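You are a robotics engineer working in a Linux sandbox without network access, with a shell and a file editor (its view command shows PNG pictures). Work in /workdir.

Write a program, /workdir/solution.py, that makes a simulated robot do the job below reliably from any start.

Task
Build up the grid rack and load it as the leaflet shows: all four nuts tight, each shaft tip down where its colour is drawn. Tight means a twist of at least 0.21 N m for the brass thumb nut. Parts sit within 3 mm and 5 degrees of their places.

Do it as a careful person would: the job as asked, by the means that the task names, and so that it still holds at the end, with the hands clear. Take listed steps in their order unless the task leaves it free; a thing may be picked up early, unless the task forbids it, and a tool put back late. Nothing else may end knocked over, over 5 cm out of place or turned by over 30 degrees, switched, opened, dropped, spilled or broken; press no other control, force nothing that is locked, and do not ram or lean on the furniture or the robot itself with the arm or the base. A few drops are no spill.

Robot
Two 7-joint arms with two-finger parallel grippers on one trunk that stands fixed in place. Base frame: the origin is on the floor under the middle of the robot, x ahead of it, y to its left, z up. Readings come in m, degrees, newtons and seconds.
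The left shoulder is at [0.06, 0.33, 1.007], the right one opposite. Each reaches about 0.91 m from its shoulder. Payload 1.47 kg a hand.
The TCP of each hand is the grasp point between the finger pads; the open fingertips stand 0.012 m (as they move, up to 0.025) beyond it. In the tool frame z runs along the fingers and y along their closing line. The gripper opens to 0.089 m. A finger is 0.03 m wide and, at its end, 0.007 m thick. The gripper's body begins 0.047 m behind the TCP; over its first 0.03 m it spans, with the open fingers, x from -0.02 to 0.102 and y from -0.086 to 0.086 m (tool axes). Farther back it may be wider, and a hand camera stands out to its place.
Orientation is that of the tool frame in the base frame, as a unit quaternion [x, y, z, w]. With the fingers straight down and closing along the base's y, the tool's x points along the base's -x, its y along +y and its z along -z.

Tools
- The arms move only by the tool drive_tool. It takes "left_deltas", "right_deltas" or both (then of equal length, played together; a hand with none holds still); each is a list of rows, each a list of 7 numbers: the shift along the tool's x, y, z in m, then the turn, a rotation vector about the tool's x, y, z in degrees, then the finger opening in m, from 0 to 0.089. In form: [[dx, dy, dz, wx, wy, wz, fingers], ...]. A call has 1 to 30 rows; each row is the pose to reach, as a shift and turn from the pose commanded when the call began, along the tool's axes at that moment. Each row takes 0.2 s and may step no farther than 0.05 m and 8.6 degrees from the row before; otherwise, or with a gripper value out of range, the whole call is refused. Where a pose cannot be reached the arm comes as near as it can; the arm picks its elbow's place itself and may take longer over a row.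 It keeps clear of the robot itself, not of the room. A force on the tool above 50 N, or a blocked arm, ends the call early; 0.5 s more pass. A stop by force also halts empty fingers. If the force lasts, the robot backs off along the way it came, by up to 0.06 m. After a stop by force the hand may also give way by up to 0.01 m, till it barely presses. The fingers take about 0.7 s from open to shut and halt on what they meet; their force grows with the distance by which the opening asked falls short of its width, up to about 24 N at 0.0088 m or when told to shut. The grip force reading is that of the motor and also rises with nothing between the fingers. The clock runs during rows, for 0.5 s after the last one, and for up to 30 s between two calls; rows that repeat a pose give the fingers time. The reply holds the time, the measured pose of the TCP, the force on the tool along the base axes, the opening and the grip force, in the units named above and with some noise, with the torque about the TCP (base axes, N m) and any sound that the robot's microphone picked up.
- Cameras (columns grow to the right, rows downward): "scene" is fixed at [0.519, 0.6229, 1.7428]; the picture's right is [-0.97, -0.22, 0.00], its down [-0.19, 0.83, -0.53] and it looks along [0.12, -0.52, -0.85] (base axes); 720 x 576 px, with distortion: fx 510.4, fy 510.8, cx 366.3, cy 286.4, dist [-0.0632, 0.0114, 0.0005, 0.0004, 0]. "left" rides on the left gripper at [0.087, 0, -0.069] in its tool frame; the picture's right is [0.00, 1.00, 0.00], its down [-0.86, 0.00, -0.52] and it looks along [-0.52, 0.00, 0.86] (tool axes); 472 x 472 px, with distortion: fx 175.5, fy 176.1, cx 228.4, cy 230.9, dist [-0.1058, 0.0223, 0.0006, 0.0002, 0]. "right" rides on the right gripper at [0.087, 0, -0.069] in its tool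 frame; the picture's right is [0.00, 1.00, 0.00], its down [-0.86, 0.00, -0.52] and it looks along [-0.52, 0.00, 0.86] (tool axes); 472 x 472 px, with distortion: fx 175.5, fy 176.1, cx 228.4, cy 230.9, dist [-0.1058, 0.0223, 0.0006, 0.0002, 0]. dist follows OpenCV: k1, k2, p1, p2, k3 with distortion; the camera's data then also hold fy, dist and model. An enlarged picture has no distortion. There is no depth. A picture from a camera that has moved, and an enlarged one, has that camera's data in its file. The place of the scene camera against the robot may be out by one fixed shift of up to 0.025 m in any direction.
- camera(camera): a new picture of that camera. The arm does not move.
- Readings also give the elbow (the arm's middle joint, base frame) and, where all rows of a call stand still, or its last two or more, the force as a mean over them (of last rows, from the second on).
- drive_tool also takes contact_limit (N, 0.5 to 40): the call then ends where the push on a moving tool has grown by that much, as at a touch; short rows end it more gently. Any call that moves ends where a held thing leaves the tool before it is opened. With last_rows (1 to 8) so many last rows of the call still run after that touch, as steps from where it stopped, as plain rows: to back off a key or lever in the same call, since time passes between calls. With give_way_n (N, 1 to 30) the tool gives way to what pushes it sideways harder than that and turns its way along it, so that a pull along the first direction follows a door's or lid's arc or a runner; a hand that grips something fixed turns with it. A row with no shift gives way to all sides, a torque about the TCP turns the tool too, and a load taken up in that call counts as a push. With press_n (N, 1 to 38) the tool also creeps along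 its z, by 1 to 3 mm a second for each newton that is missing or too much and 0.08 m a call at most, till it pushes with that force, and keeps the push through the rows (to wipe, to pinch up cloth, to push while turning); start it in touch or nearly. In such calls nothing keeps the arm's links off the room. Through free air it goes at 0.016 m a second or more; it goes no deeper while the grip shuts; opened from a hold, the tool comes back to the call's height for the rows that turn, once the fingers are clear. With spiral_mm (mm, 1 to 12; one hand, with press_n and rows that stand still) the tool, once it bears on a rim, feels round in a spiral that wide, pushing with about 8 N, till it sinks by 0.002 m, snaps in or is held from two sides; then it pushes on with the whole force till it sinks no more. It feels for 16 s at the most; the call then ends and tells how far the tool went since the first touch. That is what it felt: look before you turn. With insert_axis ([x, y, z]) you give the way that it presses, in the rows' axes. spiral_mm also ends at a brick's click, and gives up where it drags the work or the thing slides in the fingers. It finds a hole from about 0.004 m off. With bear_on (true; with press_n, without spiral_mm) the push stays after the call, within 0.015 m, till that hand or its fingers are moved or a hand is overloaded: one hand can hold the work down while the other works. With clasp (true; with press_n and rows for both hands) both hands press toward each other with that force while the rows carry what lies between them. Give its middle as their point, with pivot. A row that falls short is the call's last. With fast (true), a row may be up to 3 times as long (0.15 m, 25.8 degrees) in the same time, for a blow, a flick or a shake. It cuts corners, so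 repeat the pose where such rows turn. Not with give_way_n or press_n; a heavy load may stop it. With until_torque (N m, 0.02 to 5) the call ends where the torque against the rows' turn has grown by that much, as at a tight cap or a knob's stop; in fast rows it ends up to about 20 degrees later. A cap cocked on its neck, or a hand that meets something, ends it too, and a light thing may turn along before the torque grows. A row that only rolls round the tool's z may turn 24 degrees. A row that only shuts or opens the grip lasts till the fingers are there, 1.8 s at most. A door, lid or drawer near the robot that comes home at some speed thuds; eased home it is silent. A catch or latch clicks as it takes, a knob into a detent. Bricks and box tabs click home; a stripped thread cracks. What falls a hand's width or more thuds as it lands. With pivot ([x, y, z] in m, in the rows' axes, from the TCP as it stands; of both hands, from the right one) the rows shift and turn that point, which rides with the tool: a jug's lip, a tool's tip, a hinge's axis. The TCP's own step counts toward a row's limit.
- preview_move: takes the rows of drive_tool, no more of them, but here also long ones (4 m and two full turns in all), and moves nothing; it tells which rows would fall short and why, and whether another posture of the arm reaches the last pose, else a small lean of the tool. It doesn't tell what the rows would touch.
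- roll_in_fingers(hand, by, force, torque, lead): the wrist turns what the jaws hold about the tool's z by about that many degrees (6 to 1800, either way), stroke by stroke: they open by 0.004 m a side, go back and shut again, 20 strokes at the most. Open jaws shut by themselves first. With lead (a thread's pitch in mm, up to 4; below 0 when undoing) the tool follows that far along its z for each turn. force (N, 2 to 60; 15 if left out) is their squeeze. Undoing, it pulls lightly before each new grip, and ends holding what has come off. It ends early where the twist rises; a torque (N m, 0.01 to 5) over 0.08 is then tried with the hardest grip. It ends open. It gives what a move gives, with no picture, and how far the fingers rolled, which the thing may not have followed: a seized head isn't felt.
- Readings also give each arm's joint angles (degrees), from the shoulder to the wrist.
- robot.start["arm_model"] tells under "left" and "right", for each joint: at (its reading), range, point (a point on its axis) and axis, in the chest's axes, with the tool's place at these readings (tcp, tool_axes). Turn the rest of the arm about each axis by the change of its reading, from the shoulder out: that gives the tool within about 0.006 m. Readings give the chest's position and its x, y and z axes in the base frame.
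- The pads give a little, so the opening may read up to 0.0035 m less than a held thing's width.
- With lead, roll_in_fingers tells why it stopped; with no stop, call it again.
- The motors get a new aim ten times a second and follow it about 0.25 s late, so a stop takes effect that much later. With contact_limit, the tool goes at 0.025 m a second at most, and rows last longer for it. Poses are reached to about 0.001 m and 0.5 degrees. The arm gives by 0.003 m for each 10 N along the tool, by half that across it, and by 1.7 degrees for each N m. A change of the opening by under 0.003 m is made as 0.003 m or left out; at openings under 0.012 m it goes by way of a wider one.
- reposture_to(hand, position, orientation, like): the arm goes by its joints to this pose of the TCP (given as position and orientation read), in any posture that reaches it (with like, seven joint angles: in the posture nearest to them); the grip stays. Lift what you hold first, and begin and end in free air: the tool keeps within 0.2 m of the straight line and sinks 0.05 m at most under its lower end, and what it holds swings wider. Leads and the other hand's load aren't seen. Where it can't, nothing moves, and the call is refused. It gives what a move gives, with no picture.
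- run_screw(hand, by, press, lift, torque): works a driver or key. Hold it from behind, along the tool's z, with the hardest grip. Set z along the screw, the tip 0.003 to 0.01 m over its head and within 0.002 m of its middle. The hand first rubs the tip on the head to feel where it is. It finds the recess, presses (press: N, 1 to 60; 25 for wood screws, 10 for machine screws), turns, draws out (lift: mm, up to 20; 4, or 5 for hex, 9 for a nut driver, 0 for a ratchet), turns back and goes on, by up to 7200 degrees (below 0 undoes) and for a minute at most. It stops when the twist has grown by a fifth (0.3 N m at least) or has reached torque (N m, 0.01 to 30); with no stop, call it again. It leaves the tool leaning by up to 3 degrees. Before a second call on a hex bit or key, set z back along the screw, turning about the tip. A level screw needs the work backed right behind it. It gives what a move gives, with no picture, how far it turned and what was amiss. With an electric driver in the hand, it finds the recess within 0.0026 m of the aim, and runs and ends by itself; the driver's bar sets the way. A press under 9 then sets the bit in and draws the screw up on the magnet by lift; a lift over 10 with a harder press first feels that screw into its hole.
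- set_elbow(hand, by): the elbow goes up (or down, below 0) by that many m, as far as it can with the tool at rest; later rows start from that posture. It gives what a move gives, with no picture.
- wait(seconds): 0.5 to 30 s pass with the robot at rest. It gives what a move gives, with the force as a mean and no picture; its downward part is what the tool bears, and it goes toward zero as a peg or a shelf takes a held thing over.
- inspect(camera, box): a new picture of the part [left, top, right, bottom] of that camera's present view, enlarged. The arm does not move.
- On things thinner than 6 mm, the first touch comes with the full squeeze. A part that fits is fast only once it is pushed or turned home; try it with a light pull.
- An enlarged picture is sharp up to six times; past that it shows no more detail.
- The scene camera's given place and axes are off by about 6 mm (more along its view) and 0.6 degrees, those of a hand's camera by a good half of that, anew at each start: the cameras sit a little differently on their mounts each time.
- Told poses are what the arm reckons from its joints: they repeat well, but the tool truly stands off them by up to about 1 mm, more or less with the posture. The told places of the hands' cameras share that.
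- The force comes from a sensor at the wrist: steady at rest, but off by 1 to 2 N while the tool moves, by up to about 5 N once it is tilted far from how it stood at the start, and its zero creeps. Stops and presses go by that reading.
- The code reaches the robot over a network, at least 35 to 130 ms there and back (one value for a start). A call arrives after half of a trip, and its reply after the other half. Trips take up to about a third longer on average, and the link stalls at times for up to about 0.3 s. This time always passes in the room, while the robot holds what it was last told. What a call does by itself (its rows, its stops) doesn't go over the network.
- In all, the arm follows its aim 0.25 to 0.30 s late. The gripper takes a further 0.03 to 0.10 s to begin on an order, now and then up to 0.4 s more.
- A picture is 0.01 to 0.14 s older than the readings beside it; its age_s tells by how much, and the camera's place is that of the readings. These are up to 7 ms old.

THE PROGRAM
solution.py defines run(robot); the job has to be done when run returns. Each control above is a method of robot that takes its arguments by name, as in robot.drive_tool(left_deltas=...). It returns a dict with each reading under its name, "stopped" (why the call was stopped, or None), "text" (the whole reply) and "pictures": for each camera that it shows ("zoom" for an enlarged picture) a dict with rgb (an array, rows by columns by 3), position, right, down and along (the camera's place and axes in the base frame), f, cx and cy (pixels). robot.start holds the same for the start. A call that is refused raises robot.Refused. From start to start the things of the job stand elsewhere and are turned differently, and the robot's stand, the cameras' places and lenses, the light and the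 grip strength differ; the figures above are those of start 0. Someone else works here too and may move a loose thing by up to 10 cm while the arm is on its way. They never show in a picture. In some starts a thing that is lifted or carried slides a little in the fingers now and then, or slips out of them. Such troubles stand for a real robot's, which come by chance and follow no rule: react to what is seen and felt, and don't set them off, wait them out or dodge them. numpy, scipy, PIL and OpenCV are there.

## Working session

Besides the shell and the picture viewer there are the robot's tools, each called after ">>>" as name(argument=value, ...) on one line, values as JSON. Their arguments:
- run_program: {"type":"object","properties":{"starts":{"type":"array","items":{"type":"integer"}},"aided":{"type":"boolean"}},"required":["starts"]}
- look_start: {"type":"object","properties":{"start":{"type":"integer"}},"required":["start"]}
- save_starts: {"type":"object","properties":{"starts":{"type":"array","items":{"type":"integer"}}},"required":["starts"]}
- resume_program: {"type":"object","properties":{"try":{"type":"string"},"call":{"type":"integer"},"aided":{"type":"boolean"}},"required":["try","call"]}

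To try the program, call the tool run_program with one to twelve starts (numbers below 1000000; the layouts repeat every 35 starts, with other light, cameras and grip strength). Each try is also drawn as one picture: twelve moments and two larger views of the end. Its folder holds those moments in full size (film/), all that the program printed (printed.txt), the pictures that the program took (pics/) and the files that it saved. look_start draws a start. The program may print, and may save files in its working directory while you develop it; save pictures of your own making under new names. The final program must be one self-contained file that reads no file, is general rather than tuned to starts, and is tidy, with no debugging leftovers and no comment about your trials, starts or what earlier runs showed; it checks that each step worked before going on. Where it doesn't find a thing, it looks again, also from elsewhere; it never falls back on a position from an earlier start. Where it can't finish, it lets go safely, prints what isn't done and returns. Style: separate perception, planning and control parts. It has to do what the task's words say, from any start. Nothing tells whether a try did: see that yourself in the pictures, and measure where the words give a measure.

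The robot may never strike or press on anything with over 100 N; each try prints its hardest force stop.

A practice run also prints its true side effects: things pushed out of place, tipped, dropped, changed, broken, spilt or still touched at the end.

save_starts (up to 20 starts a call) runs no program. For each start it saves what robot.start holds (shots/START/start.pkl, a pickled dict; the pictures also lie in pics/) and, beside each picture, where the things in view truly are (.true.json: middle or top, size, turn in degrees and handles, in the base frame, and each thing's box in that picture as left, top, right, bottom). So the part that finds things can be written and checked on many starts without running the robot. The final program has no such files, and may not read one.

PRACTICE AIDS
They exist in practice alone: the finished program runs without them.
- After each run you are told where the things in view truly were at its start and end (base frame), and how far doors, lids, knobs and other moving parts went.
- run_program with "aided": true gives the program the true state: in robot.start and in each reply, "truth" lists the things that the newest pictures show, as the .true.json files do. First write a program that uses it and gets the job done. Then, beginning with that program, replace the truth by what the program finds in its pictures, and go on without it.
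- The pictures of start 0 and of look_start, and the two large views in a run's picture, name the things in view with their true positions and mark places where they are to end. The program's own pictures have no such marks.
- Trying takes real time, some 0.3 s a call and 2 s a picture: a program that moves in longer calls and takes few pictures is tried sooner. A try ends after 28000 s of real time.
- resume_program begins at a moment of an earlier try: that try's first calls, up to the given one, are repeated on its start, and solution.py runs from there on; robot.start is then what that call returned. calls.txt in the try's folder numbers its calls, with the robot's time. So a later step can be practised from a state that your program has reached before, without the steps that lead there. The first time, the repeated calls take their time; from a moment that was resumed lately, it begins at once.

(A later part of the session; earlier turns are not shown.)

```bash
cd /workdir; cat src/e_job.py | sed -n 1,430p
```

```text
# ---------------------------------------------------------------------------
# The job
# ---------------------------------------------------------------------------
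WORK_AREA = np.array([0.72, 0.0, 0.78])
# Views are given by the swing round the target and the slant from straight down.
CALIBRATION_VIEWS = [(0, 10), (45, 25), (60, 15), (0, 3), (-60, 15), (-45, 25)]
LOOKOUTS = [(0.0, 0.0, DECK_HEIGHT), *itertools.product((-0.1, 0.12), (-0.52, -0.26, 0.0, 0.26, 0.52), [0.0])]
PLATE_SLOPES = [(x, y) for y in (0, 14, -14, 28, -28) for x in (0, -13, -26, -39, -52, 13, 26, 39)]
TRIES = 10
NUMERICAL_ERRORS = (ValueError, IndexError, np.linalg.LinAlgError, cv2.error)


class Cell:
    """The robot at its bench: looking round, and keeping track of the things."""

    def __init__(self, robot):
        self.link = Link(robot)
        self.bench = Bench(upright(WORK_AREA, 0.0))
        self.bench.fixtures["unseen"] = [slab(self.bench.rack, (0.3, 0.7), -TABLE_DEPTH, 0.17)]
        self.hands = {side: Hand(self.link, side, self.bench) for side in SIDES}
        self.models = [hand.model for hand in self.hands.values()]
        self.eyes = {name: Eye(self.link, name, self.hands) for name in (*SIDES, "scene")}
        self.racks = {}
        self.colours = None
        self.finds, self.blind_spots, self.balked = [], [], []
        self.seats = None

    def park(self, side):
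        hand, aside = self.hands[side], 1 if side == "left" else -1
        rest = tool_at(hand.model.shoulder + [0.32, aside * 0.14, 0.11], aside * 20, 15)
        if np.linalg.norm(hand.pose.p - rest.p) > 0.02:
            hand.travel([rest])

    def use(self, side):
        """The hand of one side, with the other out of its way and the rack as this arm measures it."""
        self.park(opposite(side))
        self.bench.rack = self.racks.get(side, self.bench.rack)
        return self.hands[side]

    def side_of(self, point):
        return "left" if point[1] > 0 else "right"

    def look(self, side, target, radius, swing=0.0, slant=5.0, distance=0.35):
        hand = self.use(side)
        hand.travel([viewpoint(hand.model, target, swing, slant, distance, self.bench)], FULL_OPENING)
        return self.eyes[side].zoom(target, radius)

    def survey(self):
        self.bench.loose = []
        self.spot_rack()
        for side in reversed(SIDES):
            self.calibrate(side)
            self.scan(side)
            if self.colours is None:
                self.read_leaflet(side)
        if self.colours is None:
            raise Failure("the leaflet could not be read")
        self.bench.enter_holders()
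        del self.bench.fixtures["unseen"]

    def spot_rack(self):
        """Finds the rack roughly: with the scene camera, past the parked arms, then with the hands' cameras."""
        def views():
            yield self.eyes["scene"].view()
            for side in SIDES:
                self.park(side)
            yield self.eyes["scene"].view()
            for side in SIDES:
                yield self.look(side, WORK_AREA, 0.4, distance=0.45)

        for view in views():
            rack = find_rack(view, WORK_AREA, (0.25, 0.45), 0.12, np.arange(-44, 45, 4))
            if rack is not None:
                self.bench.rack = rack
                self.bench.fixtures["unseen"] = [slab(rack, (0.25, 0.55), -TABLE_DEPTH, 0.13)]
                return
        raise Failure("the rack was not found")

    def calibrate(self, side):
        """Measures the rack, and how the hand's camera sits, from all round."""
        rack, views = None, []
        for swing, slant in CALIBRATION_VIEWS:
            views.append(self.look(side, self.bench.rack.p, 0.17, swing, slant))
            rack = rack or find_rack(views[-1], self.bench.rack.p, (0.05, 0.05), 0.04,
                                     heading(self.bench.rack.R[:, 0]) + np.arange(-8, 9, 4))
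            self.bench.rack = rack or self.bench.rack
        mount, rack, quality = calibrate(views, self.bench.rack)
        if quality < 0.4:
            raise Failure(f"the {side} camera did not make out the rack")
        eye = self.eyes[side]
        eye.mount, eye.cast = mount, eye.cast * colour_cast(views, rack)
        self.racks[side] = self.bench.rack = rack

    def read_leaflet(self, side):
        """Reads the colours from the leaflet's view from above, and notes where its board stands."""
        eye = self.eyes[side]
        self.look(side, self.bench.at(0.25, -0.1, 0), 0.2, slant=40, distance=0.45)
        for y, x in itertools.product((-0.15, -0.35, 0.05, 0.25, 0.45), (0.25, 0.12)):
            view = eye.zoom(self.bench.at(x, y, 0.02), 0.17)
            found = find_map(view)
            if found:
                view = eye.zoom(view.at_height(found[1], self.bench.table + MAP_HEIGHT).mean(0), 0.07)
                again = find_map(view)
                if again and again[0] == found[0]:
                    self.colours = again[0]
                    board = leaflet_frame(view, again[1], self.bench.table)
                    self.bench.fixtures["leaflet"] = [slab(board, LEAFLET_HALF, -0.01, 0.004)]
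                    return

    def scan(self, side):
        """Looks over the rack and over one side of it for the parts as they are laid out."""
        bench = self.bench
        for y in (0.0, 0.32 if side == "left" else -0.32):
            middle = bench.at(-0.02, y, -0.03)
            view = self.look(side, middle, 0.27, slant=10, distance=0.4)
            bench.enter(find_nuts(view, bench.table))
            if y < 0:
                bench.enter(find_shafts(view, bench.rack.p[2]))
            if y > 0:
                tops = np.append(middle[:2], bench.table + SPACER_STAND_HEIGHT + SPACER_LENGTH)
                bench.enter(find_spacers(view, tops, (0.27, 0.27)))
                plate = find_plate(view, bench.rack, np.append(middle[:2], bench.table), (0.15, 0.15), [PLATE_STAND_HEIGHT + PLATE_THICKNESS])
                bench.loose += [] if plate is None else [Part(PLATE, plate)]

    def triangulate(self, kind, centre, radius, slant):
        """The likeliest unknown round part of a kind that views from three sides show near centre, after its quality."""
        bench, side = self.bench, self.side_of(centre)

        def unexplained(view):
            return [seen for seen in sightings(view, kind, centre, radius, bench.table) if not bench.explains(seen, kind)][:6]

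        views, candidates = [self.look(side, centre, radius)], []
        first = unexplained(views[0])
        if first:
            views += [self.look(side, centre, radius, swing, slant) for swing in (50, -50)]
            for sighting in itertools.chain(first, (seen for view in views[1:] for seen in unexplained(view)[:2])):
                candidates += measure(views, kind, sighting, bench.table)
                if bench.likeliest(candidates)[0] > 0.62:
                    break
        return bench.likeliest(candidates)

    def examine(self, kind, centre):
        """A part of a kind that is not yet known, lying in any way near centre; or None."""
        if kind == PLATE:
            side = self.side_of(centre)
            self.look(side, centre, 0.18)
            plate = find_plate(self.eyes[side].view(), self.bench.rack, centre, (0.14, 0.16), np.arange(-0.03, 0.17, 0.02), PLATE_SLOPES)
            return None if plate is None else Part(PLATE, plate)
        quality, part = self.triangulate(kind, centre, 0.19, 25)
        if quality > 0.42:
            closer = self.triangulate(kind, part.middle, kind.length / 2 + 0.04, 35)
            if closer[0] > 0.5 or quality < 0.62:
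                quality, part = closer
        return self.bench.settled(part) if quality > 0.5 else None

    def seek(self, kind, near):
        """Looks for a part of a kind, first where it was last and then all over the table; whether it was found.

        What is found in one place for the third time counts only if there is nothing else."""
        bench, found = self.bench, []

        def repeats(part):
            return sum(other.kind == kind and np.linalg.norm(part.middle - other.middle) < 0.01 for other in self.finds)

        lookouts = sorted((bench.at(*spot) for spot in LOOKOUTS), key=lambda point: np.linalg.norm((point - near)[:2]))
        for part in filter(None, (self.examine(kind, centre) for centre in [np.append(near[:2], bench.rack.p[2]), *lookouts])):
            found.append(part)
            if repeats(part) < 2:
                break
        if found:
            bench.loose.insert(0, min(found, key=repeats))
            self.finds.append(bench.loose[0])
        return bool(found)

    def seek_lost(self):
        while self.bench.lost:
            part = self.bench.lost[-1]
            self.seek(part.kind, part.middle)
            self.bench.lost.pop()

    def stock(self, kind):
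        """The loose parts of a kind, the last found first; looks for one if none is known."""
        if not any(part.kind == kind for part in self.bench.loose) and not self.seek(kind, self.bench.at(0, 0.3, 0)):
            raise Failure(f"no {kind.name} was found")
        return [part for part in self.bench.loose if part.kind == kind]

    def stud_top(self, side, corner):
        """A stud's top as the hand's camera sees it from where it is."""
        guess = self.bench.at(*corner, STUD_HEIGHT)
        top = locate(self.eyes[side].zoom(guess, 0.015), STUD_OUTLINE, guess, 0.004)
        return guess if top is None or np.linalg.norm(top - guess) > 0.004 else top

    def top_near(self, side, kind, guess, within, rise, plugged=False):
        """The middle of an upright part's top face as the hand's camera sees it from where it is, or None."""
        view = self.eyes[side].zoom(guess, kind.stretches[0][2] + within + 0.005)
        return find_top(view, kind, guess, within, rise, plugged)


class Handler(Cell):
    """Taking loose parts up and setting them down."""

    def balks(self, pose):
        """How often the fingers have failed to get to about this pose."""
        return sum(np.linalg.norm(pose.p - other.p) < 0.015 and angle_between(pose.R, other.R) < 15 for other in self.balked)

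    def workable(self, part, grips, onward):
        """One of the first grips that an arm can easily go on from, and its way; onward gives the poses to follow."""
        solids, best, least, rank = self.bench.solids(part), (None, None), 50.0, 0
        for grip in grips[:100]:
            hand = self.hands[grip.side]
            way = [grip.approach, grip.pose, grip.approach, *onward(grip)]
            strain = rank + 15 * self.balks(grip.pose) + hand.model.best_posture(way, solids, hand.joints)[1]
            if strain < least:
                best, least = (grip, way), strain
            rank += np.isfinite(strain)
            if least < rank + 7:
                break
        return best

    def close_look(self, side, part):
        """The part as the hand's camera sees it from where it is. It counts as lost till it is in the fingers.

        A part that was missed here before, and then found in the same place, is only hidden from this side."""
        eye = self.eyes[side]
        seen = refit(eye.view() if part.kind == PLATE else eye.zoom(part.middle, part.kind.length / 2 + 0.025), part)
        self.bench.lose(part)
        if seen is None and all(np.linalg.norm(part.middle - spot) > 0.005 for spot in self.blind_spots):
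            self.blind_spots.append(part.middle)
            raise Failure(f"the {part.kind.name} was not where it had been")
        return seen or part

    def grasp(self, part, grip, way):
        """Shuts a hand on a part; gives the hand."""
        hand = self.use(grip.side)
        self.balked.append(grip.pose)
        hand.travel(way, grip.opening)
        seen = self.close_look(grip.side, part)
        change = compose(seen.pose, inverse(part.pose))
        approach, pose = compose(change, grip.approach), compose(change, grip.pose)
        hand.settle(approach, 0.001)
        if hand.feel_to(pose, 4.0, 0.005) > 0.004 or not hand.shut_on(grip.width):
            hand.fingers(grip.opening)
            hand.float_to(approach, step=0.01)
            raise Failure(f"the fingers missed the {part.kind.name}")
        self.balked.pop()
        self.bench.lost.remove(part)
        hand.hold(part.kind, compose(pose, grip.held))
        return hand

    def pick(self, part, grip, way):
        """Takes a part up and lifts it off what it lies on; gives the hand."""
        hand = self.grasp(part, grip, way)
        axis = hand.load.pose.R[:, 2]
        upright_rod = part.kind not in (NUT, PLATE) and axis[2] > 0.6
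        hand.glide(shifted(hand.aim, axis * 0.042 if upright_rod else UP * (0.008 if part.kind == NUT else 0.03)), step=0.008)
        return hand

    def fetch(self, part, choice, onward, sides=SIDES):
        """Picks a part up by one of these holds; where none will do, moves it to a better place instead."""
        models = [self.hands[side].model for side in sides]
        grip, way = self.workable(part, free_grips(models, part, choice, self.bench) if choice else [], onward)
        if grip is None:
            self.rearrange(part)
            raise Failure(f"the {part.kind.name} had to be moved first")
        return self.pick(part, grip, way)

    def rearrange(self, part):
        """Moves a part to the front of the rack, turned as near as can be to the way it is wanted."""
        pairs = transfers(self.models, part, self.bench)
        downs = {id(grip): down for grip, down in pairs}
        grip, way = self.workable(part, [grip for grip, _ in pairs], lambda grip: [shifted(downs[id(grip)], UP * 0.1), downs[id(grip)]])
        if grip is not None:
            self.put_down(self.pick(part, grip, way), downs[id(grip)], grip.opening)
        else:
            self.drag(part)

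    def restore_plate(self, plate):
        """Lifts the grid plate back onto its stand, or slides it there where only outer holes have room."""
        model, stand = self.hands["left"].model, self.bench.plate_stand
        options = [] if stand is None else shifting_grips(model, plate, self.bench)
        grip, way = self.workable(plate, options, lambda grip: [compose(stand, inverse(grip.held))])
        if grip is None:
            raise Failure("there is no room to take the grid plate")
        if np.linalg.norm(grip.held.p) < 0.04:
            self.unload(self.pick(plate, grip, way))
        else:
            hand = self.grasp(plate, grip, way)
            hand.move(shifted(way[-1], UP * 0.002), step=0.005, angle=2.0, contact_limit=20.0)
            hand.let_go(PLATE_OPENING, UP * 0.05)

    def put_down(self, hand, down, opening):
        hand.carry(shifted(down, UP * 0.015), down)
        hand.feel_to(shifted(down, -UP * 0.004), 3.0, 0.002)
        hand.let_go(opening, UP * 0.05)
        self.seek_lost()

    def bearable(self, drag):
        hand = self.hands[drag.side]
        return hand.model.best_posture([drag.pose, shifted(drag.pose, drag.shift)], self.bench.solids(), hand.joints)[1] < 50

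    def drag(self, part):
        """Shifts a part along the table toward where there is room to take it."""
        options = (drag for least in (0.0015, -0.002)
                   for drag in sorted(drags(self.models, part, self.bench, least), key=lambda drag: self.balks(drag.pose)))
        drag = next(filter(self.bearable, options), None)
        if drag is None:
            self.bench.lose(part)
            raise Failure(f"there is no room to take or to shift the {part.kind.name}")
        self.balked.append(drag.pose)
        seen = refit(self.look(drag.side, part.middle, part.kind.length / 2 + 0.025, distance=0.2), part) or part
        hand, start = self.hands[drag.side], compose(seen.pose, compose(inverse(part.pose), drag.pose))
        hand.travel([shifted(start, UP * 0.03), start, shifted(start, drag.shift)], drag.opening)
        self.bench.lose(part)
        hand.settle(shifted(start, UP * 0.014), 0.0005)
        if drag.manner == "hook":
            hand.feel_to(shifted(start, -UP * 0.003), 3.0, 0.001)
            hand.wipe(drag.shift, 5.0)
        elif hand.feel_to(start, 3.0, 0.001) < 0.003:
            if drag.manner == "tow":
                hand.fingers(0.0)
                start = shifted(start, UP * 0.003)
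            hand.feel_to(shifted(start, drag.shift), 14.0 if part.kind.colour in SHAFTS else 8.0, 0.002)
            hand.fingers(drag.opening)
        hand.rise_to(hand.pose.p[2] + 0.04, step=0.005, contact_limit=12.0)
        self.seek_lost()

    def measure_held(self, hand):
        """Finds the round part in a hand; whether it lies there about as it was thought to."""
        eye, kind = self.eyes[hand.side], hand.held.kind

        def end_on(part, within=0.008):
            if unit(at(hand.pose, *CAMERA_IN_TOOL) - part.pose.p)[2] < 0.8 or part.lean > 15:
                return None
            return find_end_on(eye.zoom(part.pose.p, kind.stretches[0][2] + within + 0.004), part, within)

        seen = None if kind.colour in SHAFTS else end_on(hand.load)
        if seen is None:
            swung_part = self.from_the_side(hand) if kind != NUT and np.linalg.norm(hand.held.pose.p) < 0.04 else None
            guess = swung_part or hand.load
            seen = end_on(guess) or end_on(guess, 0.025) if kind.colour in SHAFTS else None
            seen = seen or find_held(eye.zoom((guess.pose.p + hand.pose.p) / 2, 0.06), guess, hand.pose, 0 if swung_part else 45)
        if seen is None:
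            raise Failure(f"the {kind.name} is not seen in the hand")
        thought = hand.load.pose
        hand.hold(kind, seen.pose)
        return np.linalg.norm(seen.pose.p - thought.p) < 0.006 and np.linalg.norm(seen.pose.R[:, 2] - thought.R[:, 2]) < 0.05

    def from_the_side(self, hand):
        """The part that hangs in a hand, swung as the other hand's camera sees it; or None."""
        other = self.hands[opposite(hand.side)]
        post = side_post(other.model, self.bench)
        if np.linalg.norm(other.pose.p - post.p) > 0.02:
            other.travel([post])
        return find_swung(self.eyes[other.side].zoom(hand.load.middle, 0.6 * hand.held.kind.length + 0.01), hand.load, hand.pose)

    def present(self, hand, stations):
        """Brings the load to the first of the stations that suit the way it lies in the fingers when it gets there."""
        for _ in range(3):
            way = stations(hand.held.pose)
            if room(hand.model, stacked(way), hand.opening, self.bench).min() < 0 and self.unload(hand):
                raise Failure("a part had slid too far in the fingers")
            hand.carry(*way)
            if self.measure_held(hand):
                return
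        raise Failure(f"the {hand.held.kind.name} keeps sliding in the fingers")

    def unload(self, hand):
        """Sets what a hand holds down, the grid plate on its stand; whether there was a place for it."""
        if hand.held.kind == PLATE:
            stand, opening = self.bench.plate_stand, PLATE_OPENING
            down = stand and compose(stand, inverse(hand.held.pose))
        else:
            opening = min(FULL_OPENING, hand.opening + 0.016)
            down, _ = set_down(hand.model, hand.load, hand.held.pose, opening, self.bench)
        if down is not None:
            self.put_down(hand, down, opening)
        return down is not None

    def persist(self, step, *arguments):
        """Repeats a step till it succeeds. A part that it fails with twice in the hand is set down and taken anew."""
        stuck = 0
        for tries_left in reversed(range(TRIES)):
            try:
                for hand in self.hands.values():
                    if hand.held and stuck > 1:
                        self.unload(hand)
                return step(*arguments)
            except (Failure, *NUMERICAL_ERRORS) as error:
                if not tries_left:
                    raise Failure(error) from error
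                stuck = stuck + 1 if self.holder() else 0
                self.back_off()
        return None

    def stand_clear(self):
        """Sets down what the hands hold and takes them away from the bench."""
        for _ in range(3):
            with contextlib.suppress(Failure):
                for hand in self.hands.values():
                    if hand.held and not self.unload(hand):
                        hand.feel_to(shifted(hand.pose, -UP * 0.25))
                        hand.let_go(FULL_OPENING, UP * 0.05)
                for side in SIDES:
                    self.park(side)
                return

    def holder(self):
        return next((hand for hand in self.hands.values() if hand.held), None)

    def back_off(self):
        """Lifts the empty hands away from whatever lies near their fingers."""
        for hand in self.hands.values():
            if not hand.held and hand.pose.p[2] < self.bench.table + 0.25:
                hand.rise_to(hand.pose.p[2] + 0.06, step=0.015)


class Job(Handler):
    """The leaflet's steps. A place is the middle of a built-in part's top face, in the rack's frame."""

    def install(self, kind, place, fit):
        """Fits a part of a kind, unless one has got to the place by itself, and checks that it sits there."""
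        if not self.holder():
            if self.arrived(kind, place):
                return
            self.seek_lost()
            if self.arrived(kind, place):
                return
        fit(kind, place)
        if not self.arrived(kind, place):
            raise Failure(f"the {kind.name} does not sit in its place")
```

```bash
cd /workdir; cat src/e_job.py | sed -n 430,742p
```

```text
            raise Failure(f"the {kind.name} does not sit in its place")

    def arrived(self, kind, place):
        """Whether a part that was let go or lost near a place sits there; it then counts as built in."""
        bench, goal = self.bench, self.bench.at(*place)
        for parts in (bench.lost, bench.loose):
            for part in parts:
                if part.kind == kind and np.linalg.norm((part.pose.p - goal)[:2]) < 0.04 and part.pose.p[2] > goal[2] - 0.02:
                    pose = self.deck_pose(goal) if kind == PLATE else self.seated_pose(kind, place)
                    if pose is not None:
                        parts.remove(part)
                        bench.built.append(Part(kind, pose))
                        return True
        return False

    def seated_pose(self, kind, place):
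        """The frame of the round part at a place, or None; a nut may still stand high on its thread."""
        side = min(SIDES, key=lambda side: np.linalg.norm(self.hands[side].pose.p - self.bench.at(*place)))
        hand, goal = self.use(side), self.bench.at(*place)
        if np.linalg.norm((hand.pose.p - goal)[:2]) > 0.03 or not 0.01 < hand.pose.p[2] - goal[2] < 0.07:
            hand.travel([tool_at(goal + UP * 0.05, hand.model.bearing(goal), 50)], HEAD_OPENING)
        play = 0.006 if kind == NUT else 0.0
        top = self.top_near(side, kind, goal + UP * play, 0.006, 0.012, plugged=True)
        if top is None or np.linalg.norm((top - goal)[:2]) > 0.005 or abs(top[2] - goal[2] - play) > 0.007 + play:
            return None
        return upright(top, 0.0)

    def deck_pose(self, goal):
        """The frame of the grid plate if it lies on the spacers, else None."""
        hand, deck = self.use("left"), Pose(goal, self.bench.rack.R)
        hand.travel([tool_at(goal + UP * (HEAD_LENGTH + 0.03), hand.model.bearing(goal), 50)], HEAD_OPENING)
        found = fit_plate(self.eyes["left"].zoom(goal, 0.17), [deck])
        if found is None or np.linalg.norm(found.p - goal) > 0.007 or angle_between(found.R, deck.R) > 2.5:
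            return None
        return upright(np.append(found.p[:2], goal[2]), heading(found.R[:, 0]))

    def free_nuts(self):
        """Moves the nuts that the finished rack would shut in."""
        for _ in range(TRIES):
            self.seek_lost()
            finished = self.bench.finished()
            shut_in = [nut for nut in self.bench.loose if nut.kind == NUT and nut.pose.p[0] > finished.rack.p[0]
                       and grip_space(self.models, nut, finished) < 0.004]
            if not shut_in:
                return
            self.rearrange(shut_in[0])

    def slip_on(self, hand, place, step, depth, limit):
        """Feels the held part's bore onto the stud at a place; gives the tool's pose right over the stud."""
        yaw = facing(hand.pose)
        over = standing(hand.held.pose, self.stud_top(hand.side, place[:2]) + UP * (hand.held.kind.length + 0.005), yaw)
        hand.glide(shifted(over, UP * 0.008), step=0.012)
        return hand.feel_in(over, search_pattern(yaw, step, 2)[:13], depth, 0.004, limit)

    def fit_spacer(self, kind, place):
        def stations(model, held):
            return stud_stations(model, held, self.bench.at(*place[:2], STUD_HEIGHT), SPACER_LENGTH, STUD_HEIGHT + 0.004)

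        hand = self.holder()
        if hand is None:
            spacer = min(self.stock(SPACER), key=lambda part: (self.on_peg(part), part.pose.p[1]))
            hand = self.fetch(spacer, SPACER_HOLDS, lambda grip: stations(self.hands[grip.side].model, grip.held))
        self.present(hand, functools.partial(stations, hand.model))
        over = self.slip_on(hand, place, 0.002, 0.014, 4.0)
        seat = shifted(over, -UP * (STUD_HEIGHT + 0.005))
        if not any(hand.feel_to(seat, limit, 0.005) < 0.01 for limit in (7.0, 12.0)):
            hand.float_to(over, shifted(over, UP * 0.012), step=0.01)
            raise Failure("the spacer did not slide down the stud")
        hand.let_go(SPACER_OPENING, UP * 0.06)

    def on_peg(self, spacer):
        return spacer.lean < 1 and abs(spacer.pose.p[2] - self.bench.table - SPACER_STAND_HEIGHT - SPACER_LENGTH) < 0.002

    def fit_plate(self, kind, place):
        bench = self.bench
        hand = self.use("left")

        def stations(held):
            over = plate_over_studs(bench.rack, plate_pitch(hand.model, held, bench.rack))
            return [compose(plate, inverse(held)) for plate in (shifted(over, bench.rack.R @ (-0.02, 0.05, 0.022)), over)]

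        if hand.held is None:
            plate = self.stock(PLATE)[0]
            grip = fitting_grip(hand.model, plate, bench)
            if grip is None:
                self.restore_plate(plate)
                raise Failure("the grid plate had to be moved first")
            self.pick(plate, grip, [grip.approach, grip.pose, shifted(grip.pose, UP * 0.17), *stations(grip.held)])
        self.measure_held_plate(hand)
        hand.carry(*stations(hand.held.pose))
        shift = np.mean([self.stud_top("left", corner) - bench.at(*corner, STUD_HEIGHT) for corner in CORNERS if corner[1] < 0], axis=0)
        self.measure_held_plate(hand)
        hand.glide(shifted(stations(hand.held.pose)[1], shift + UP * 0.004), step=0.012)
        self.measure_held_plate(hand)
        pitch = plate_pitch(hand.model, hand.held.pose, bench.rack)
        over = hand.feel_in(shifted(stations(hand.held.pose)[1], shift), search_pattern(0.0, 0.0015, 2), 0.013 + pitch * 0.0026, 0.003, 4.0)
        seat = Pose(np.append(compose(over, hand.held.pose).p[:2], bench.at(*place)[2] - 0.002), bench.rack.R)
        hand.move(compose(seat, inverse(hand.held.pose)), step=0.002, angle=1.0, contact_limit=8.0)
        hand.let_go(PLATE_OPENING, -hand.pose.R[:, 2] * 0.05)

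    def measure_held_plate(self, hand):
        """Finds the grid plate in a hand, where it may have swung about the closing line."""
        load, tool = hand.load.pose, hand.pose
        swings = sorted(range(-42, 43, 7), key=abs)
        plate = fit_plate(self.eyes[hand.side].view(), [turned(load, load.p, tool.R[:, 1], swing) for swing in swings])
        if plate is None:
            raise Failure("the grid plate is not seen in the hand")
        hand.hold(PLATE, plate)

    def start_nut(self, kind, place):
        def stations(model, held):
            return stud_stations(model, held, self.bench.at(*place[:2], STUD_HEIGHT), NUT_HEIGHT, 0.012)

        hand = self.holder()
        if hand is None:
            nut = min(self.stock(NUT), key=lambda nut: (nut.lean < 15 and grip_space(self.models, nut, self.bench) < 0.004,
                                                        -nut.pose.p[1] * np.sign(place[1])))
            hand = self.fetch(nut, NUT_HOLDS if nut.lean < 15 else None, lambda grip: stations(self.hands[grip.side].model, grip.held))
        self.present(hand, functools.partial(stations, hand.model))
        self.slip_on(hand, place, 0.0012, 0.013, 3.0)
        hand.let_go(NUT_OPENING, UP * 0.035)

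    def tighten(self, place):
        """Turns the nut at a place till, three strokes running, the twist is more than it has to be or the pads slip."""
        side = "left" if place[1] > 0 else "right"
        hand, bench = self.use(side), self.bench
        foot = bench.at(*place[:2], DECK_HEIGHT + NUT_PAD_HEIGHT)
        axes = turning_axes(hand.model, foot, bench)
        if axes is None:
            raise Failure("a nut is out of reach")
        yaw, tilt, half = axes

        def pose(swing, rise=0.0):
            return tool_at(foot + UP * rise, yaw + swing, tilt, nut_pads(tilt))

        def sweep(start, end, opening):
            return [(pose(swing), opening) for swing in np.linspace(start, end, int(abs(end - start) / 8) + 2)[1:]]

        hand.travel([pose(0, 0.035), *(pose(swing) for swing in np.linspace(-half, half, 7))], NUT_OPENING)
        foot = np.append(self.stud_top(side, place[:2])[:2], foot[2])
        hand.settle(pose(0, 0.035), 0.001)
        if hand.feel_to(pose(0), 4.0) > 0.0025:
            raise Failure("the fingers did not get down beside the nut")
        hand.drive(sweep(0.0, -half, NUT_OPENING) + [(pose(-half), NUT_OPENING)] * 3)
        idle = hand.reading("ft_torque")[2]
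        now, hits, total = -half, 0, 0.0
        while hits < 3 and total < 9 * 360:
            hand.drive([(hand.aim, NUT_OPENING), *sweep(now, half, NUT_OPENING), (pose(half), 0.0)])
            twist = float(np.clip(0.0095 * hand.reading("grasp_force"), 0.22, 0.3))
            stopped = hand.drive(sweep(half, -half, 0.0), until_torque=twist)
            now = wrapped(heading(hand.aim.R[:, 0]) - yaw)
            total += half - now
            firm = (not hits or half - now < 45) if stopped else hand.reading("ft_torque")[2] - idle > 0.12
            hits = hits + 1 if firm else 0
        hand.drive([(hand.aim, NUT_OPENING), *sweep(now, 0.0, NUT_OPENING)])
        hand.glide(pose(0, 0.035))
        top = self.top_near(side, NUT, bench.at(*place), 0.004, 0.012, plugged=True)
        if hits < 3 or top is None or top[2] > bench.at(*place)[2] + 0.004:
            raise Failure("the nut is not tight on the grid plate")

    def top_from_above(self, kind, guess):
        """An upright part's top as the left camera sees it, always from the same place relative to it; or None."""
        hand = self.use("left")
        grip = standing(head_hold(hand.model, guess), guess, hand.model.bearing(guess))
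        view = within_reach(hand.model, shifted(grip, UP * 0.045))
        if np.linalg.norm(hand.pose.p - view.p) > 0.004:
            hand.travel([view], HEAD_OPENING)
        return self.top_near("left", kind, guess, 0.008, 0.008, plugged=True)

    def gauge(self):
        """Finds where the shafts' caps are to be from the four nuts, so that the camera's own errors cancel."""
        self.use("left")
        offsets = []
        for corner in CORNERS:
            guess = self.bench.at(*corner, DECK_HEIGHT + NUT_HEIGHT)
            top = self.top_from_above(NUT, guess)
            if top is None or np.linalg.norm((top - guess)[:2]) > 0.006:
                raise Failure("a nut is not seen on its stud")
            offsets.append((top - guess) * [1, 1, 0])
        slopes = np.linalg.lstsq(np.insert(CORNERS, 2, 1, axis=1), np.array(offsets), rcond=None)[0]
        self.seats = {cell: self.bench.at(*cell, DECK_HEIGHT + HEAD_LENGTH) + [*cell, 1] @ slopes for cell in CELLS}

    def load_shaft(self, kind, place):
        """The right hand takes a lying shaft by its body and stands it up; the left takes it by its head."""
        left, right = self.hands["left"], self.hands["right"]
        seat = self.seats[place[:2]]
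        wanted = head_hold(left.model, seat)

        def stations(held):
            seated = standing(held, seat, left.model.bearing(seat))
            return [shifted(seated, UP * (SHAFT_LENGTH - HEAD_LENGTH + 0.012)), seated]

        if self.holder() is None:
            shaft = min(self.stock(kind), key=lambda part: (self.in_tray(part), -part.pose.p[1]))
            if shaft.lean < 30:
                self.fetch(shaft, HEAD_HOLDS, lambda grip: stations(grip.held), ["left"])
            else:
                self.fetch(shaft, BODY_HOLDS, lambda grip: [shifted(grip.pose, UP * 0.1), handover(
                    right.model, left.model, grip.held, wanted, self.bench.without(shaft))], ["right"])
        if right.held:
            self.pass_shaft(wanted, stations(wanted))
        right.travel([side_post(right.model, self.bench)])
        self.bench.rack = self.racks["left"]
        self.present(left, stations)
        self.centre_shaft(kind, seat, self.insert_shaft(*stations(left.held.pose)))

    def in_tray(self, shaft):
        return abs(shaft.lean - 90) < 1 and abs(shaft.pose.p[2] - self.bench.rack.p[2]) < 0.002

    def pass_shaft(self, wanted, onward):
        left, right, bench = self.hands["left"], self.hands["right"], self.bench
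        kind = right.held.kind
        self.present(right, lambda held: [handover(right.model, left.model, held, wanted, bench)])
        right.settle(standing(right.held.pose, right.load.pose.p, facing(right.pose)), 0.001)
        taken = standing(wanted, right.load.pose.p, facing(right.pose) - HANDOVER_ANGLE)
        bench.rack = self.racks["left"]
        bench.fixtures["giver"] = [*part_solids(right.load), slab(right.pose, (0.11, 0.07), -0.3, -0.04)]
        try:
            left.travel([shifted(taken, UP * 0.05), taken, *onward], HEAD_OPENING)
        finally:
            del bench.fixtures["giver"]
        cap = right.load.pose.p
        for rise, within in ((0.025, 0.02), (0.0, 0.008), (0.0, 0.008)):
            cap = self.top_near("left", kind, cap, within, within)
            if cap is None:
                raise Failure("the shaft's cap is not seen")
            goal = shifted(taken, cap - compose(taken, wanted).p + UP * rise)
            if np.linalg.norm(left.pose.p - goal.p) > 0.0015 and left.feel_to(goal, step=0.005) > 0.004:
                left.float_to(shifted(goal, UP * 0.05), step=0.01)
                raise Failure("the fingers did not get down beside the shaft's head")
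        if not left.shut_on(2 * HEAD_RADIUS):
            left.fingers(HEAD_OPENING)
            raise Failure("the fingers missed the shaft's head")
        right.held = None
        left.hold(kind, upright(cap, 0.0))
        right.fingers(0.06)
        right.glide(withdrawn(right.pose, 0.12))

    def insert_shaft(self, over, seated):
        """Lowers the shaft into its cell, tip, hexagon and shoulder in turn; gives the pose in which it was let go."""
        hand, yaw = self.hands["left"], facing(over)
        try:
            hand.feel_in(over, [level(yaw) * far for far in (0.0, 0.008, -0.008, 0.016, -0.016)], 0.066, 0.005, 4.0)
            hand.float_to(shifted(over, -UP * 0.066), step=0.005)
            near = shifted(seated, UP * 0.02)
            if hand.feel_to(near, step=0.005) > 0.003:
                raise Failure("the shaft's body caught in its cell")
            hand.feel_in(near, search_pattern(yaw, 0.002, 2)[:11], 0.023, 0.008, 5.0)
        except Failure:
            if hand.held:
                hand.float_to(Pose(np.append(hand.aim.p[:2], over.p[2]), hand.aim.R), step=0.01)
            raise
        release = hand.pose
        hand.let_go(HEAD_OPENING, UP * 0.045)
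        return release

    def centre_shaft(self, kind, seat, release):
        """Shifts a shaft that hangs in its cell to the cell's middle, taking it again where it was let go."""
        hand = self.hands["left"]
        for _ in range(4):
            cap = self.top_from_above(kind, seat)
            if cap is None or abs(cap[2] - seat[2]) > 0.006 or np.linalg.norm((cap - seat)[:2]) < 0.0012:
                return
            hand.glide(shifted(release, UP * 0.035), step=0.015)
            if hand.feel_to(release, step=0.005) < 0.003 and hand.shut_on(2 * HEAD_RADIUS):
                forward = level(facing(release))
                release = shifted(release, (seat - cap) * [1, 1, 0] + forward * (forward @ (hand.pose.p - release.p)))
                hand.float_to(shifted(hand.pose, UP * 0.003))
                hand.settle(shifted(release, UP * 0.002), 0.0005)
                hand.move(release, rest=1)
                release = Pose(np.append(hand.pose.p[:2], release.p[2]), release.R)
            hand.fingers(HEAD_OPENING)
            hand.float_to(shifted(release, UP * 0.045), step=0.015)

    def load_cell(self, index):
        self.install(SHAFTS[self.colours[index]], (*CELLS[index], DECK_HEIGHT + HEAD_LENGTH), self.load_shaft)

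    def review(self):
        """Looks once more at each shaft's cap on the finished rack."""
        self.look("left", self.bench.at(0, 0, DECK_HEIGHT + HEAD_LENGTH), 0.15, distance=0.22)
        for colour, seat in zip(self.colours, self.seats.values()):
            cap = self.top_near("left", SHAFTS[colour], seat, 0.008, 0.0)
            if cap is None or np.linalg.norm(cap - seat) > 0.007:
                raise Failure(f"a {colour} shaft is no longer seen in its place")

    def steps(self):
        """The leaflet's steps in their order, each as what it does, a method and its arguments."""
        yield "find the parts and read the leaflet", self.survey, ()
        yield "move the nuts out from behind the rack", self.free_nuts, ()
        for number, corner in enumerate(CORNERS, 1):
            yield f"fit spacer {number}", self.install, (SPACER, (*corner, SPACER_LENGTH), self.fit_spacer)
        yield "fit the grid plate", self.install, (PLATE, (0, 0, DECK_HEIGHT), self.fit_plate)
        for number, corner in enumerate(CORNERS, 1):
            place = (*corner, DECK_HEIGHT + NUT_HEIGHT)
            yield f"start nut {number}", self.install, (NUT, place, self.start_nut)
            yield f"tighten nut {number}", self.tighten, (place,)
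        yield "measure the rack by its nuts", self.gauge, ()
        for index in range(len(CELLS)):
            yield f"load shaft {index + 1}", self.load_cell, (index,)
        yield "check the finished rack", self.review, ()

    def work(self):
        steps = self.steps()
        for name, step, arguments in steps:
            try:
                self.persist(step, *arguments)
            except Failure as failure:
                print(f"Stopped, as {failure}. Not done:", ", ".join([name, *(later[0] for later in steps)]))
        self.stand_clear()


def run(robot):
    Job(robot).work()
```

```bash
cd /workdir; cat src/d_control.py; cat dev/y.py; cat dev/tq.py
```

```text
# ---------------------------------------------------------------------------
# Control
# ---------------------------------------------------------------------------
class Link:
    """The robot together with its newest readings."""

    def __init__(self, robot):
        self.robot = robot
        self.readings = dict(robot.start)

    def call(self, control, **arguments):
        try:
            reply = getattr(self.robot, control)(**arguments)
        except self.robot.Refused as refusal:
            raise Failure(f"{control} was refused: {refusal}") from refusal
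        self.readings.update(reply)
        return reply


class Hand:
    """One arm with its gripper. held is the part in its fingers, in the tool frame."""

    def __init__(self, link, side, bench):
        self.link, self.side, self.bench = link, side, bench
        self.model = ArmModel(link.robot.start, side)
        self.aim, self.grip = self.pose, FULL_OPENING
        self.held = None

    def reading(self, name):
        return np.array(self.link.readings[f"{self.side}_{name}"], float)

    @property
    def pose(self):
        return Pose(self.reading("position"), Rotation.from_quat(self.reading("orientation")).as_matrix())

    @property
    def joints(self):
        return self.reading("joint angles")

    @property
    def opening(self):
        return float(self.reading("opening"))

    @property
    def load(self):
        """The held part in the base frame."""
        return Part(self.held.kind, compose(self.pose, self.held.pose))

    def spheres(self):
        spheres = [finger_spheres(self.opening), hand_spheres(self.opening)]
        return np.vstack(spheres + [part_spheres(self.held)] if self.held else spheres)

    def hold(self, kind, pose):
        """Notes where the part in the fingers is now."""
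        self.held = Part(kind, compose(inverse(self.pose), pose))

    def part_from_load(self):
        """From now on the load has to be seen again before it counts as anywhere."""
        self.bench.lost.append(self.load)
        self.held = None

    def drive(self, steps, **options):
        """Plays (pose, opening) steps, 30 a call. Gives the reason of an early end, or None."""
        for first in range(0, len(steps), 30):
            poses, openings = zip(*steps[first:first + 30])
            rows = []
            for pose, opening in zip(poses, openings):
                local = compose(inverse(self.aim), pose)
                rows.append([*local.p.tolist(), *Rotation.from_matrix(local.R).as_rotvec(degrees=True).tolist(), opening])
            stopped = self.link.call("drive_tool", **{f"{self.side}_deltas": rows}, **options)["stopped"]
            self.grip = openings[-1]
            self.aim = nearest_on([self.aim, *poses], self.pose) if stopped else poses[-1]
            if self.held and (self.opening < 0.006 or "left the tool" in (stopped or "")):
                self.aim = self.pose
                self.part_from_load()
                raise Failure(f"the {self.bench.lost[-1].kind.name} slipped out of the fingers")
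            if stopped:
                return stopped
        return None

    def move(self, *poses, step=0.035, angle=7.0, rest=0, **options):
        """Goes through the poses in straight lines, and stays at the last for some rows."""
        way = along([self.aim, *poses], step, angle) + [poses[-1]] * rest
        return self.drive([(pose, self.grip) for pose in way], **options)

    def float_to(self, *poses, **options):
        """A move that ends at rest in free air, where the measured pose is the one to count on from."""
        stopped = self.move(*poses, rest=3, **options)
        self.aim = self.pose
        return stopped

    def glide(self, *poses, **options):
        """A move through free air, which has to arrive."""
        stopped = self.float_to(*poses, **options)
        for _ in range(2):
            if not stopped and np.linalg.norm(self.pose.p - poses[-1].p) > 0.003:
                stopped = self.float_to(poses[-1], step=0.012)
        if stopped or np.linalg.norm(self.pose.p - poses[-1].p) > 0.006:
            raise Failure(f"the {self.side} hand did not get where it was sent ({stopped or 'out of reach'})")

    def settle(self, pose, within=0.0006):
        """Goes to a pose nearby and takes out what is left of the miss."""
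        for _ in range(3):
            if np.linalg.norm(self.pose.p - pose.p) < within and angle_between(self.pose.R, pose.R) < 0.4:
                break
            self.float_to(pose, step=0.012)

    def fingers(self, opening):
        self.drive([(self.aim, opening)])

    def feel_to(self, goal, limit=5.0, step=0.004):
        """Goes toward a pose till something bears against it, not just jolts it; gives the distance that was left."""
        free = self.reading("ft_force")
        for _ in range(3):
            if not self.move(goal, step=step, contact_limit=limit) or np.linalg.norm(self.reading("ft_force") - free) > 0.35 * limit:
                break
        return np.linalg.norm(self.pose.p - goal.p)

    def feel_in(self, above, shifts, depth, slack, limit):
        """Lowers the load from a pose, with one shift after another, till it goes in; gives that pose."""
        free = self.reading("ft_force")
        for shift in shifts:
            start = shifted(above, shift)
            self.settle(start)
            if np.linalg.norm(self.reading("ft_force") - free) > 7.0:
                break
            if self.feel_to(shifted(start, -UP * depth), limit, 0.002) < slack:
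                return start
            self.float_to(start, step=0.005)
        raise Failure(f"the {self.held.kind.name} did not go in")

    def wipe(self, shift, force):
        """Goes along a level shift while it presses down."""
        down = (-UP @ self.aim.R).tolist()
        self.drive([(self.aim, self.grip)] * 4 + [(pose, self.grip) for pose in between(self.aim, shifted(self.aim, shift), 0.0025, 5.0)],
                   press_n=force, insert_axis=down, contact_limit=2 * force)
        self.aim = self.pose

    def shut_on(self, width):
        """Shuts the fingers; whether they met a part of this width."""
        self.fingers(0.0)
        return width - 0.006 < self.opening < width + 0.003

    def let_go(self, opening, clear):
        """Opens the fingers and moves them away by the shift clear."""
        self.part_from_load()
        self.fingers(opening)
        self.float_to(within_reach(self.model, shifted(self.pose, clear)), step=0.015)

    def rise_to(self, height, **options):
        slant = escape(self.model, self.pose, self.spheres(), self.bench)
        self.float_to(*rising(self.model, self.pose, height, slant), **options)

    def set_opening(self, opening):
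        """Brings the empty fingers to an opening, once they have risen so far that they meet nothing."""
        swept = np.vstack([spheres(width) for width in np.linspace(opening, self.opening, 6) for spheres in (finger_spheres, hand_spheres)])
        way = rising(self.model, self.pose, self.bench.table + 0.3, escape(self.model, self.pose, self.spheres(), self.bench))
        free = (gaps(stacked(way), swept, self.bench.solids()) > 0.008).argmax()
        if free:
            self.float_to(*way[1:free + 1], step=0.012)
        self.fingers(opening)

    def reposture(self, pose, joints):
        """Swings the arm by its joints into a posture; False if that way is not free."""
        swing = np.linspace(self.joints, joints, 20)
        if clearance(*self.model.all_spheres(swing, self.spheres()), self.bench.solids()).min() < 0.02:
            return False
        try:
            self.link.call("reposture_to", hand=self.side, position=pose.p.tolist(),
                           orientation=Rotation.from_matrix(pose.R).as_quat().tolist(), like=joints.tolist())
        except Failure:
            return False
        self.aim = self.pose
        return True

    def travel(self, way, opening=None):
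        """Goes round all obstacles to the first pose of a way, in a posture that suits the whole way."""
        if opening is not None and abs(opening - self.grip) > 0.001:
            self.set_opening(opening)
        model, bench, spheres = self.model, self.bench, self.spheres()
        pace = {"step": 0.02, "angle": 5.0} if self.held else {}
        route = clear_route(model, self.joints, self.pose, way[0], spheres, bench)
        strain = model.strain(self.joints[None], route + way[1:], bench.solids())[0]
        if strain > (80 if self.held else 5):
            gate = rising(model, way[0], bench.table + 0.34, escape(model, way[0], spheres, bench))[-1]
            joints, eased = model.best_posture([gate, *way], bench.solids(), self.joints)
            if eased < strain - 2:
                self.rise_to(gate.p[2], **pace)
                if not self.reposture(gate, joints):
                    self.float_to(*clear_route(model, self.joints, self.pose, gate, spheres, bench), **pace)
                    self.reposture(gate, joints)
                route = clear_route(model, self.joints, self.pose, way[0], spheres, bench)
        if not self.held and gaps(stacked(along(route, 0.01, 3.0)), spheres, bench.solids()).min() < 0.006:
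            pace = {"step": 0.01, "contact_limit": 12.0}
        self.glide(*route[1:], **pace)

    def carry(self, *way):
        """Brings the load to the first pose of a way, low over the table where it stays upright and the arm allows that."""
        load = self.held.pose.R[:, 2]
        if self.held.kind != PLATE and (self.pose.R @ load) @ (way[0].R @ load) > 0.9:
            route, solids = low_route(self.model, self.pose, way[0], self.held.kind, self.spheres(), self.bench), self.bench.solids()
            if (squeeze(route, self.spheres(), solids) < 0.003
                    and self.model.strain(self.joints[None], [*route, *way[1:]], solids)[0] < 80):
                return self.glide(*route[1:], step=0.016, angle=5.0)
        return self.travel(list(way))


class Eye:
    """A camera, on a hand or fixed in the room."""

    def __init__(self, link, name, hands):
        self.link, self.name, self.hands = link, name, hands
        self.mount, self.cast = np.zeros(6), 1.0
        self.first = link.robot.start["pictures"][name]
        self.place = compose(inverse(self.carrier()), View(self.first).told)

    def carrier(self):
        return self.hands[self.name].pose if self.name in self.hands else upright([0, 0, 0], 0)

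    def blockers(self):
        """Spheres of both arms, but for those of this camera's own housing."""
        parts = [hand.model.link_spheres(hand.joints[None]) for hand in self.hands.values()]
        spheres = [np.column_stack([centres[0], radii]) for centres, radii in parts]
        for hand in self.hands.values():
            own = np.vstack([finger_spheres(hand.opening), hand_spheres(hand.opening)])
            spheres.append(np.column_stack([placed(hand.pose, own), own[:, 3]]))
        spheres = np.vstack(spheres)
        lens = compose(self.carrier(), self.place).p
        return spheres[np.linalg.norm(spheres[:, :3] - lens, axis=1) > spheres[:, 3] + 0.005]

    def developed(self, picture):
        """The view in a new picture, which also tells where the hand has got to since its last reading."""
        if self.name in self.hands:
            self.link.readings[f"{self.name}_position"] = np.array(picture["position"]) - self.carrier().R @ self.place.p
        return View(picture, self.mount, self.cast, self.blockers())

    def view(self):
        return self.developed(self.link.call("camera", camera=self.name)["pictures"][self.name])

    def zoom(self, centre, radius):
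        """An enlarged picture of a ball of this radius."""
        whole = View(self.first)
        whole.pose = nudged(compose(self.carrier(), self.place), self.mount)
        outline = ring(radius, count=12)[:, :3] @ whole.pose.R.T + centre
        pixels = np.clip(whole.project(outline), 0, whole.size)
        side = np.clip(np.ptp(pixels, axis=0).max(), whole.size.min() / 8, whole.size.min())
        corner = np.clip((pixels.min(0) + pixels.max(0) - side) / 2, 0, whole.size - side)
        box = [int(value) for value in (*corner, *(corner + side))]
        return self.developed(self.link.call("inspect", camera=self.name, box=box)["pictures"]["zoom"])


import traceback
def fmt(x):
    if isinstance(x,Part): return '%s%s ax%s'%(x.kind.name[:5],(x.middle*1e3).round(1).tolist(),x.pose.R[:,2].round(3).tolist())
    if isinstance(x,Kind): return x.name
    if isinstance(x,Grip): return 'G(%s %s sp%.1f m%.1f)'%(x.side,fmt(x.pose),x.space*1e3,x.merit)
    if isinstance(x,Pose): return 'P(%s z%s)'%((x.p*1e3).round(1).tolist(),x.R[:,2].round(3).tolist())
    if isinstance(x,np.ndarray): return str((x*1e3).round(1).tolist()) if x.size<=3 else 'arr'
    if isinstance(x,(list,tuple)): return '['+' '.join(fmt(y) for y in x[:6])+']'
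    if isinstance(x,(float,np.floating)): return '%.4g'%x
    if isinstance(x,(str,int,type(None),np.bool_)): return str(x)
    return type(x).__name__
DEPTH=[0]
def spy(owner,name,top=False,args=True):
    g=globals(); f=g[name] if owner is None else getattr(owner,name)
    def w(*a,**k):
        if top: dbg('==',name,fmt([x for x in a[1:] if not isinstance(x,list)]))
        DEPTH[0]+=owner is None; t0=time.process_time()
        try: r=f(*a,**k)
        except Failure as e:
            if top and not getattr(e,'told',0): dbg('!!',name,e); e.told=1
            raise
        except Exception as e:
            if not getattr(e,'told',0): dbg('!! BUG',traceback.format_exc()); print('BUG',JOB.link.robot.n,name,repr(e)); e.told=1
            raise
        finally: DEPTH[0]-=owner is None
        if DEPTH[0]==0 and not top: dbg('>>',name,fmt([x for x in a if isinstance(x,(Pose,Part,Kind)) or (isinstance(x,np.ndarray) and x.size==3)]) if args else '','->',fmt(r).replace(', ',','),'%.1fs'%(time.process_time()-t0))
        return r
    if owner is None: g[name]=w
    else: setattr(owner,name,w)
def eyed(name):
    f=getattr(Eye,name)
    def w(s,*a):
        v=f(s,*a); n=s.link.robot.n; T=s.link.readings.get('truth') or []
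        d=dict(v.__dict__,rgb=cv2.imencode('.png',v.rgb.clip(0,255).astype(np.uint8))[1],told=tuple(v.told),pose=tuple(v.pose),tool=tuple(s.carrier()),truth=T,args=a,rack=tuple(JOB.bench.rack))
        with open('views.pkl','ab') as o: pickle.dump((n,d),o)
        if a and a[1]<.12:
            for t in T:
                if np.linalg.norm(np.array(t['centre'])[:2]-a[0][:2])<.025: dbg('   T',t['name'][-9:],t['centre'],'yaw',t['yaw'],'tilt',t['tilt'],t['foot_top_z'])
        return v
    setattr(Eye,name,w)
def snap(n):
    b=JOB.bench; P=lambda L:[(p.kind.name,tuple(p.pose)) for p in L]
    with open('bench.pkl','ab') as o: pickle.dump((n,dict(rack=tuple(b.rack),loose=P(b.loose),built=P(b.built),lost=P(b.lost),fix={k:[(tuple(s.frame),s.half) for s in v] for k,v in b.fixtures.items()},joints={s:h.joints for s,h in JOB.hands.items()})),o)
def tweak(): pass
def run(robot):
    global JOB
    for n in 'locate find_top refit measure find_held find_swung find_end_on fit_plate find_plate find_spacers find_nuts find_shafts calibrate turning_axes plate_pitch leaflet_frame handover'.split(): spy(None,n,args=n in('locate','find_top','refit'))
    for n in 'survey install free_nuts drag present restore_plate pick rearrange put_down unload seek tighten pass_shaft insert_shaft centre_shaft review'.split(): spy(Job,n,True)
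    for n in 'arrived examine workable'.split(): spy(Job,n,args=False)
    eyed('zoom'); eyed('view')
    for n in 'install','rearrange','seek':
        def mk(f):
            def w(*a): snap(JOB.link.robot.n); return f(*a)
            return w
        setattr(Job,n,mk(getattr(Job,n)))
    import builtins; globals()['print']=lambda *a,**k: builtins.print(*a,**k) if 'file' in k else builtins.print(' '.join(map(str,a))[:400 if 'Traceback' in str(a) or 'line' in str(a) else 70])
    import os; dbg('cwd',os.getcwd()); tweak()
    JOB=Job(Log(robot))
    try: JOB.work(); print('end',len(JOB.bench.built))
    except Exception: print(traceback.format_exc()[-400:]); dbg(traceback.format_exc())
import re,glob,sys,numpy as np
for f in sorted(sum([glob.glob(f'/workdir/runs/{p}*/log.txt') for p in sys.argv[1:]],[])):
    L=open(f).read().split('\n'); ks=[i for i,l in enumerate(L) if l.startswith('== tighten')]
    for i in ks:
        S=[];pre=[];z='?';top='?';g=0
        for l in L[i+1:]:
            if l.startswith(('==','!!')): break
            m=re.search(r"T\[(.*?)\] w(\S+) g(\S+)",l)
            if m and l[0]=='#':
                tz=eval(m[1])[2]
                if 'until_torque' in l:
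                    r=re.search(r'stopped in row (\d+)',l); S.append(('%d'%round(tz*100))+('s%s'%r[1] if r else '')); g=m[3]
                elif not S: pre.append(round(tz*100))
            if S and 'thumb nut' in l: z=re.search(r'\[(.*?)\]',l)[1].split(',')[2]
            if S and 'find_top' in l: m=re.search(r'\[nut \[.*, (\S+)\]\] -> \[.*,(\S+)\]',l); top='%.1f'%(float(m[2])-float(m[1])) if m else 'None'
        print(f.split('/')[3][1:].replace('_start','s'),'g'+str(g),'idle',pre[-5:-1],'n%d'%len(S),' '.join(S[-8:]),'| z',z,'dz',top)
```

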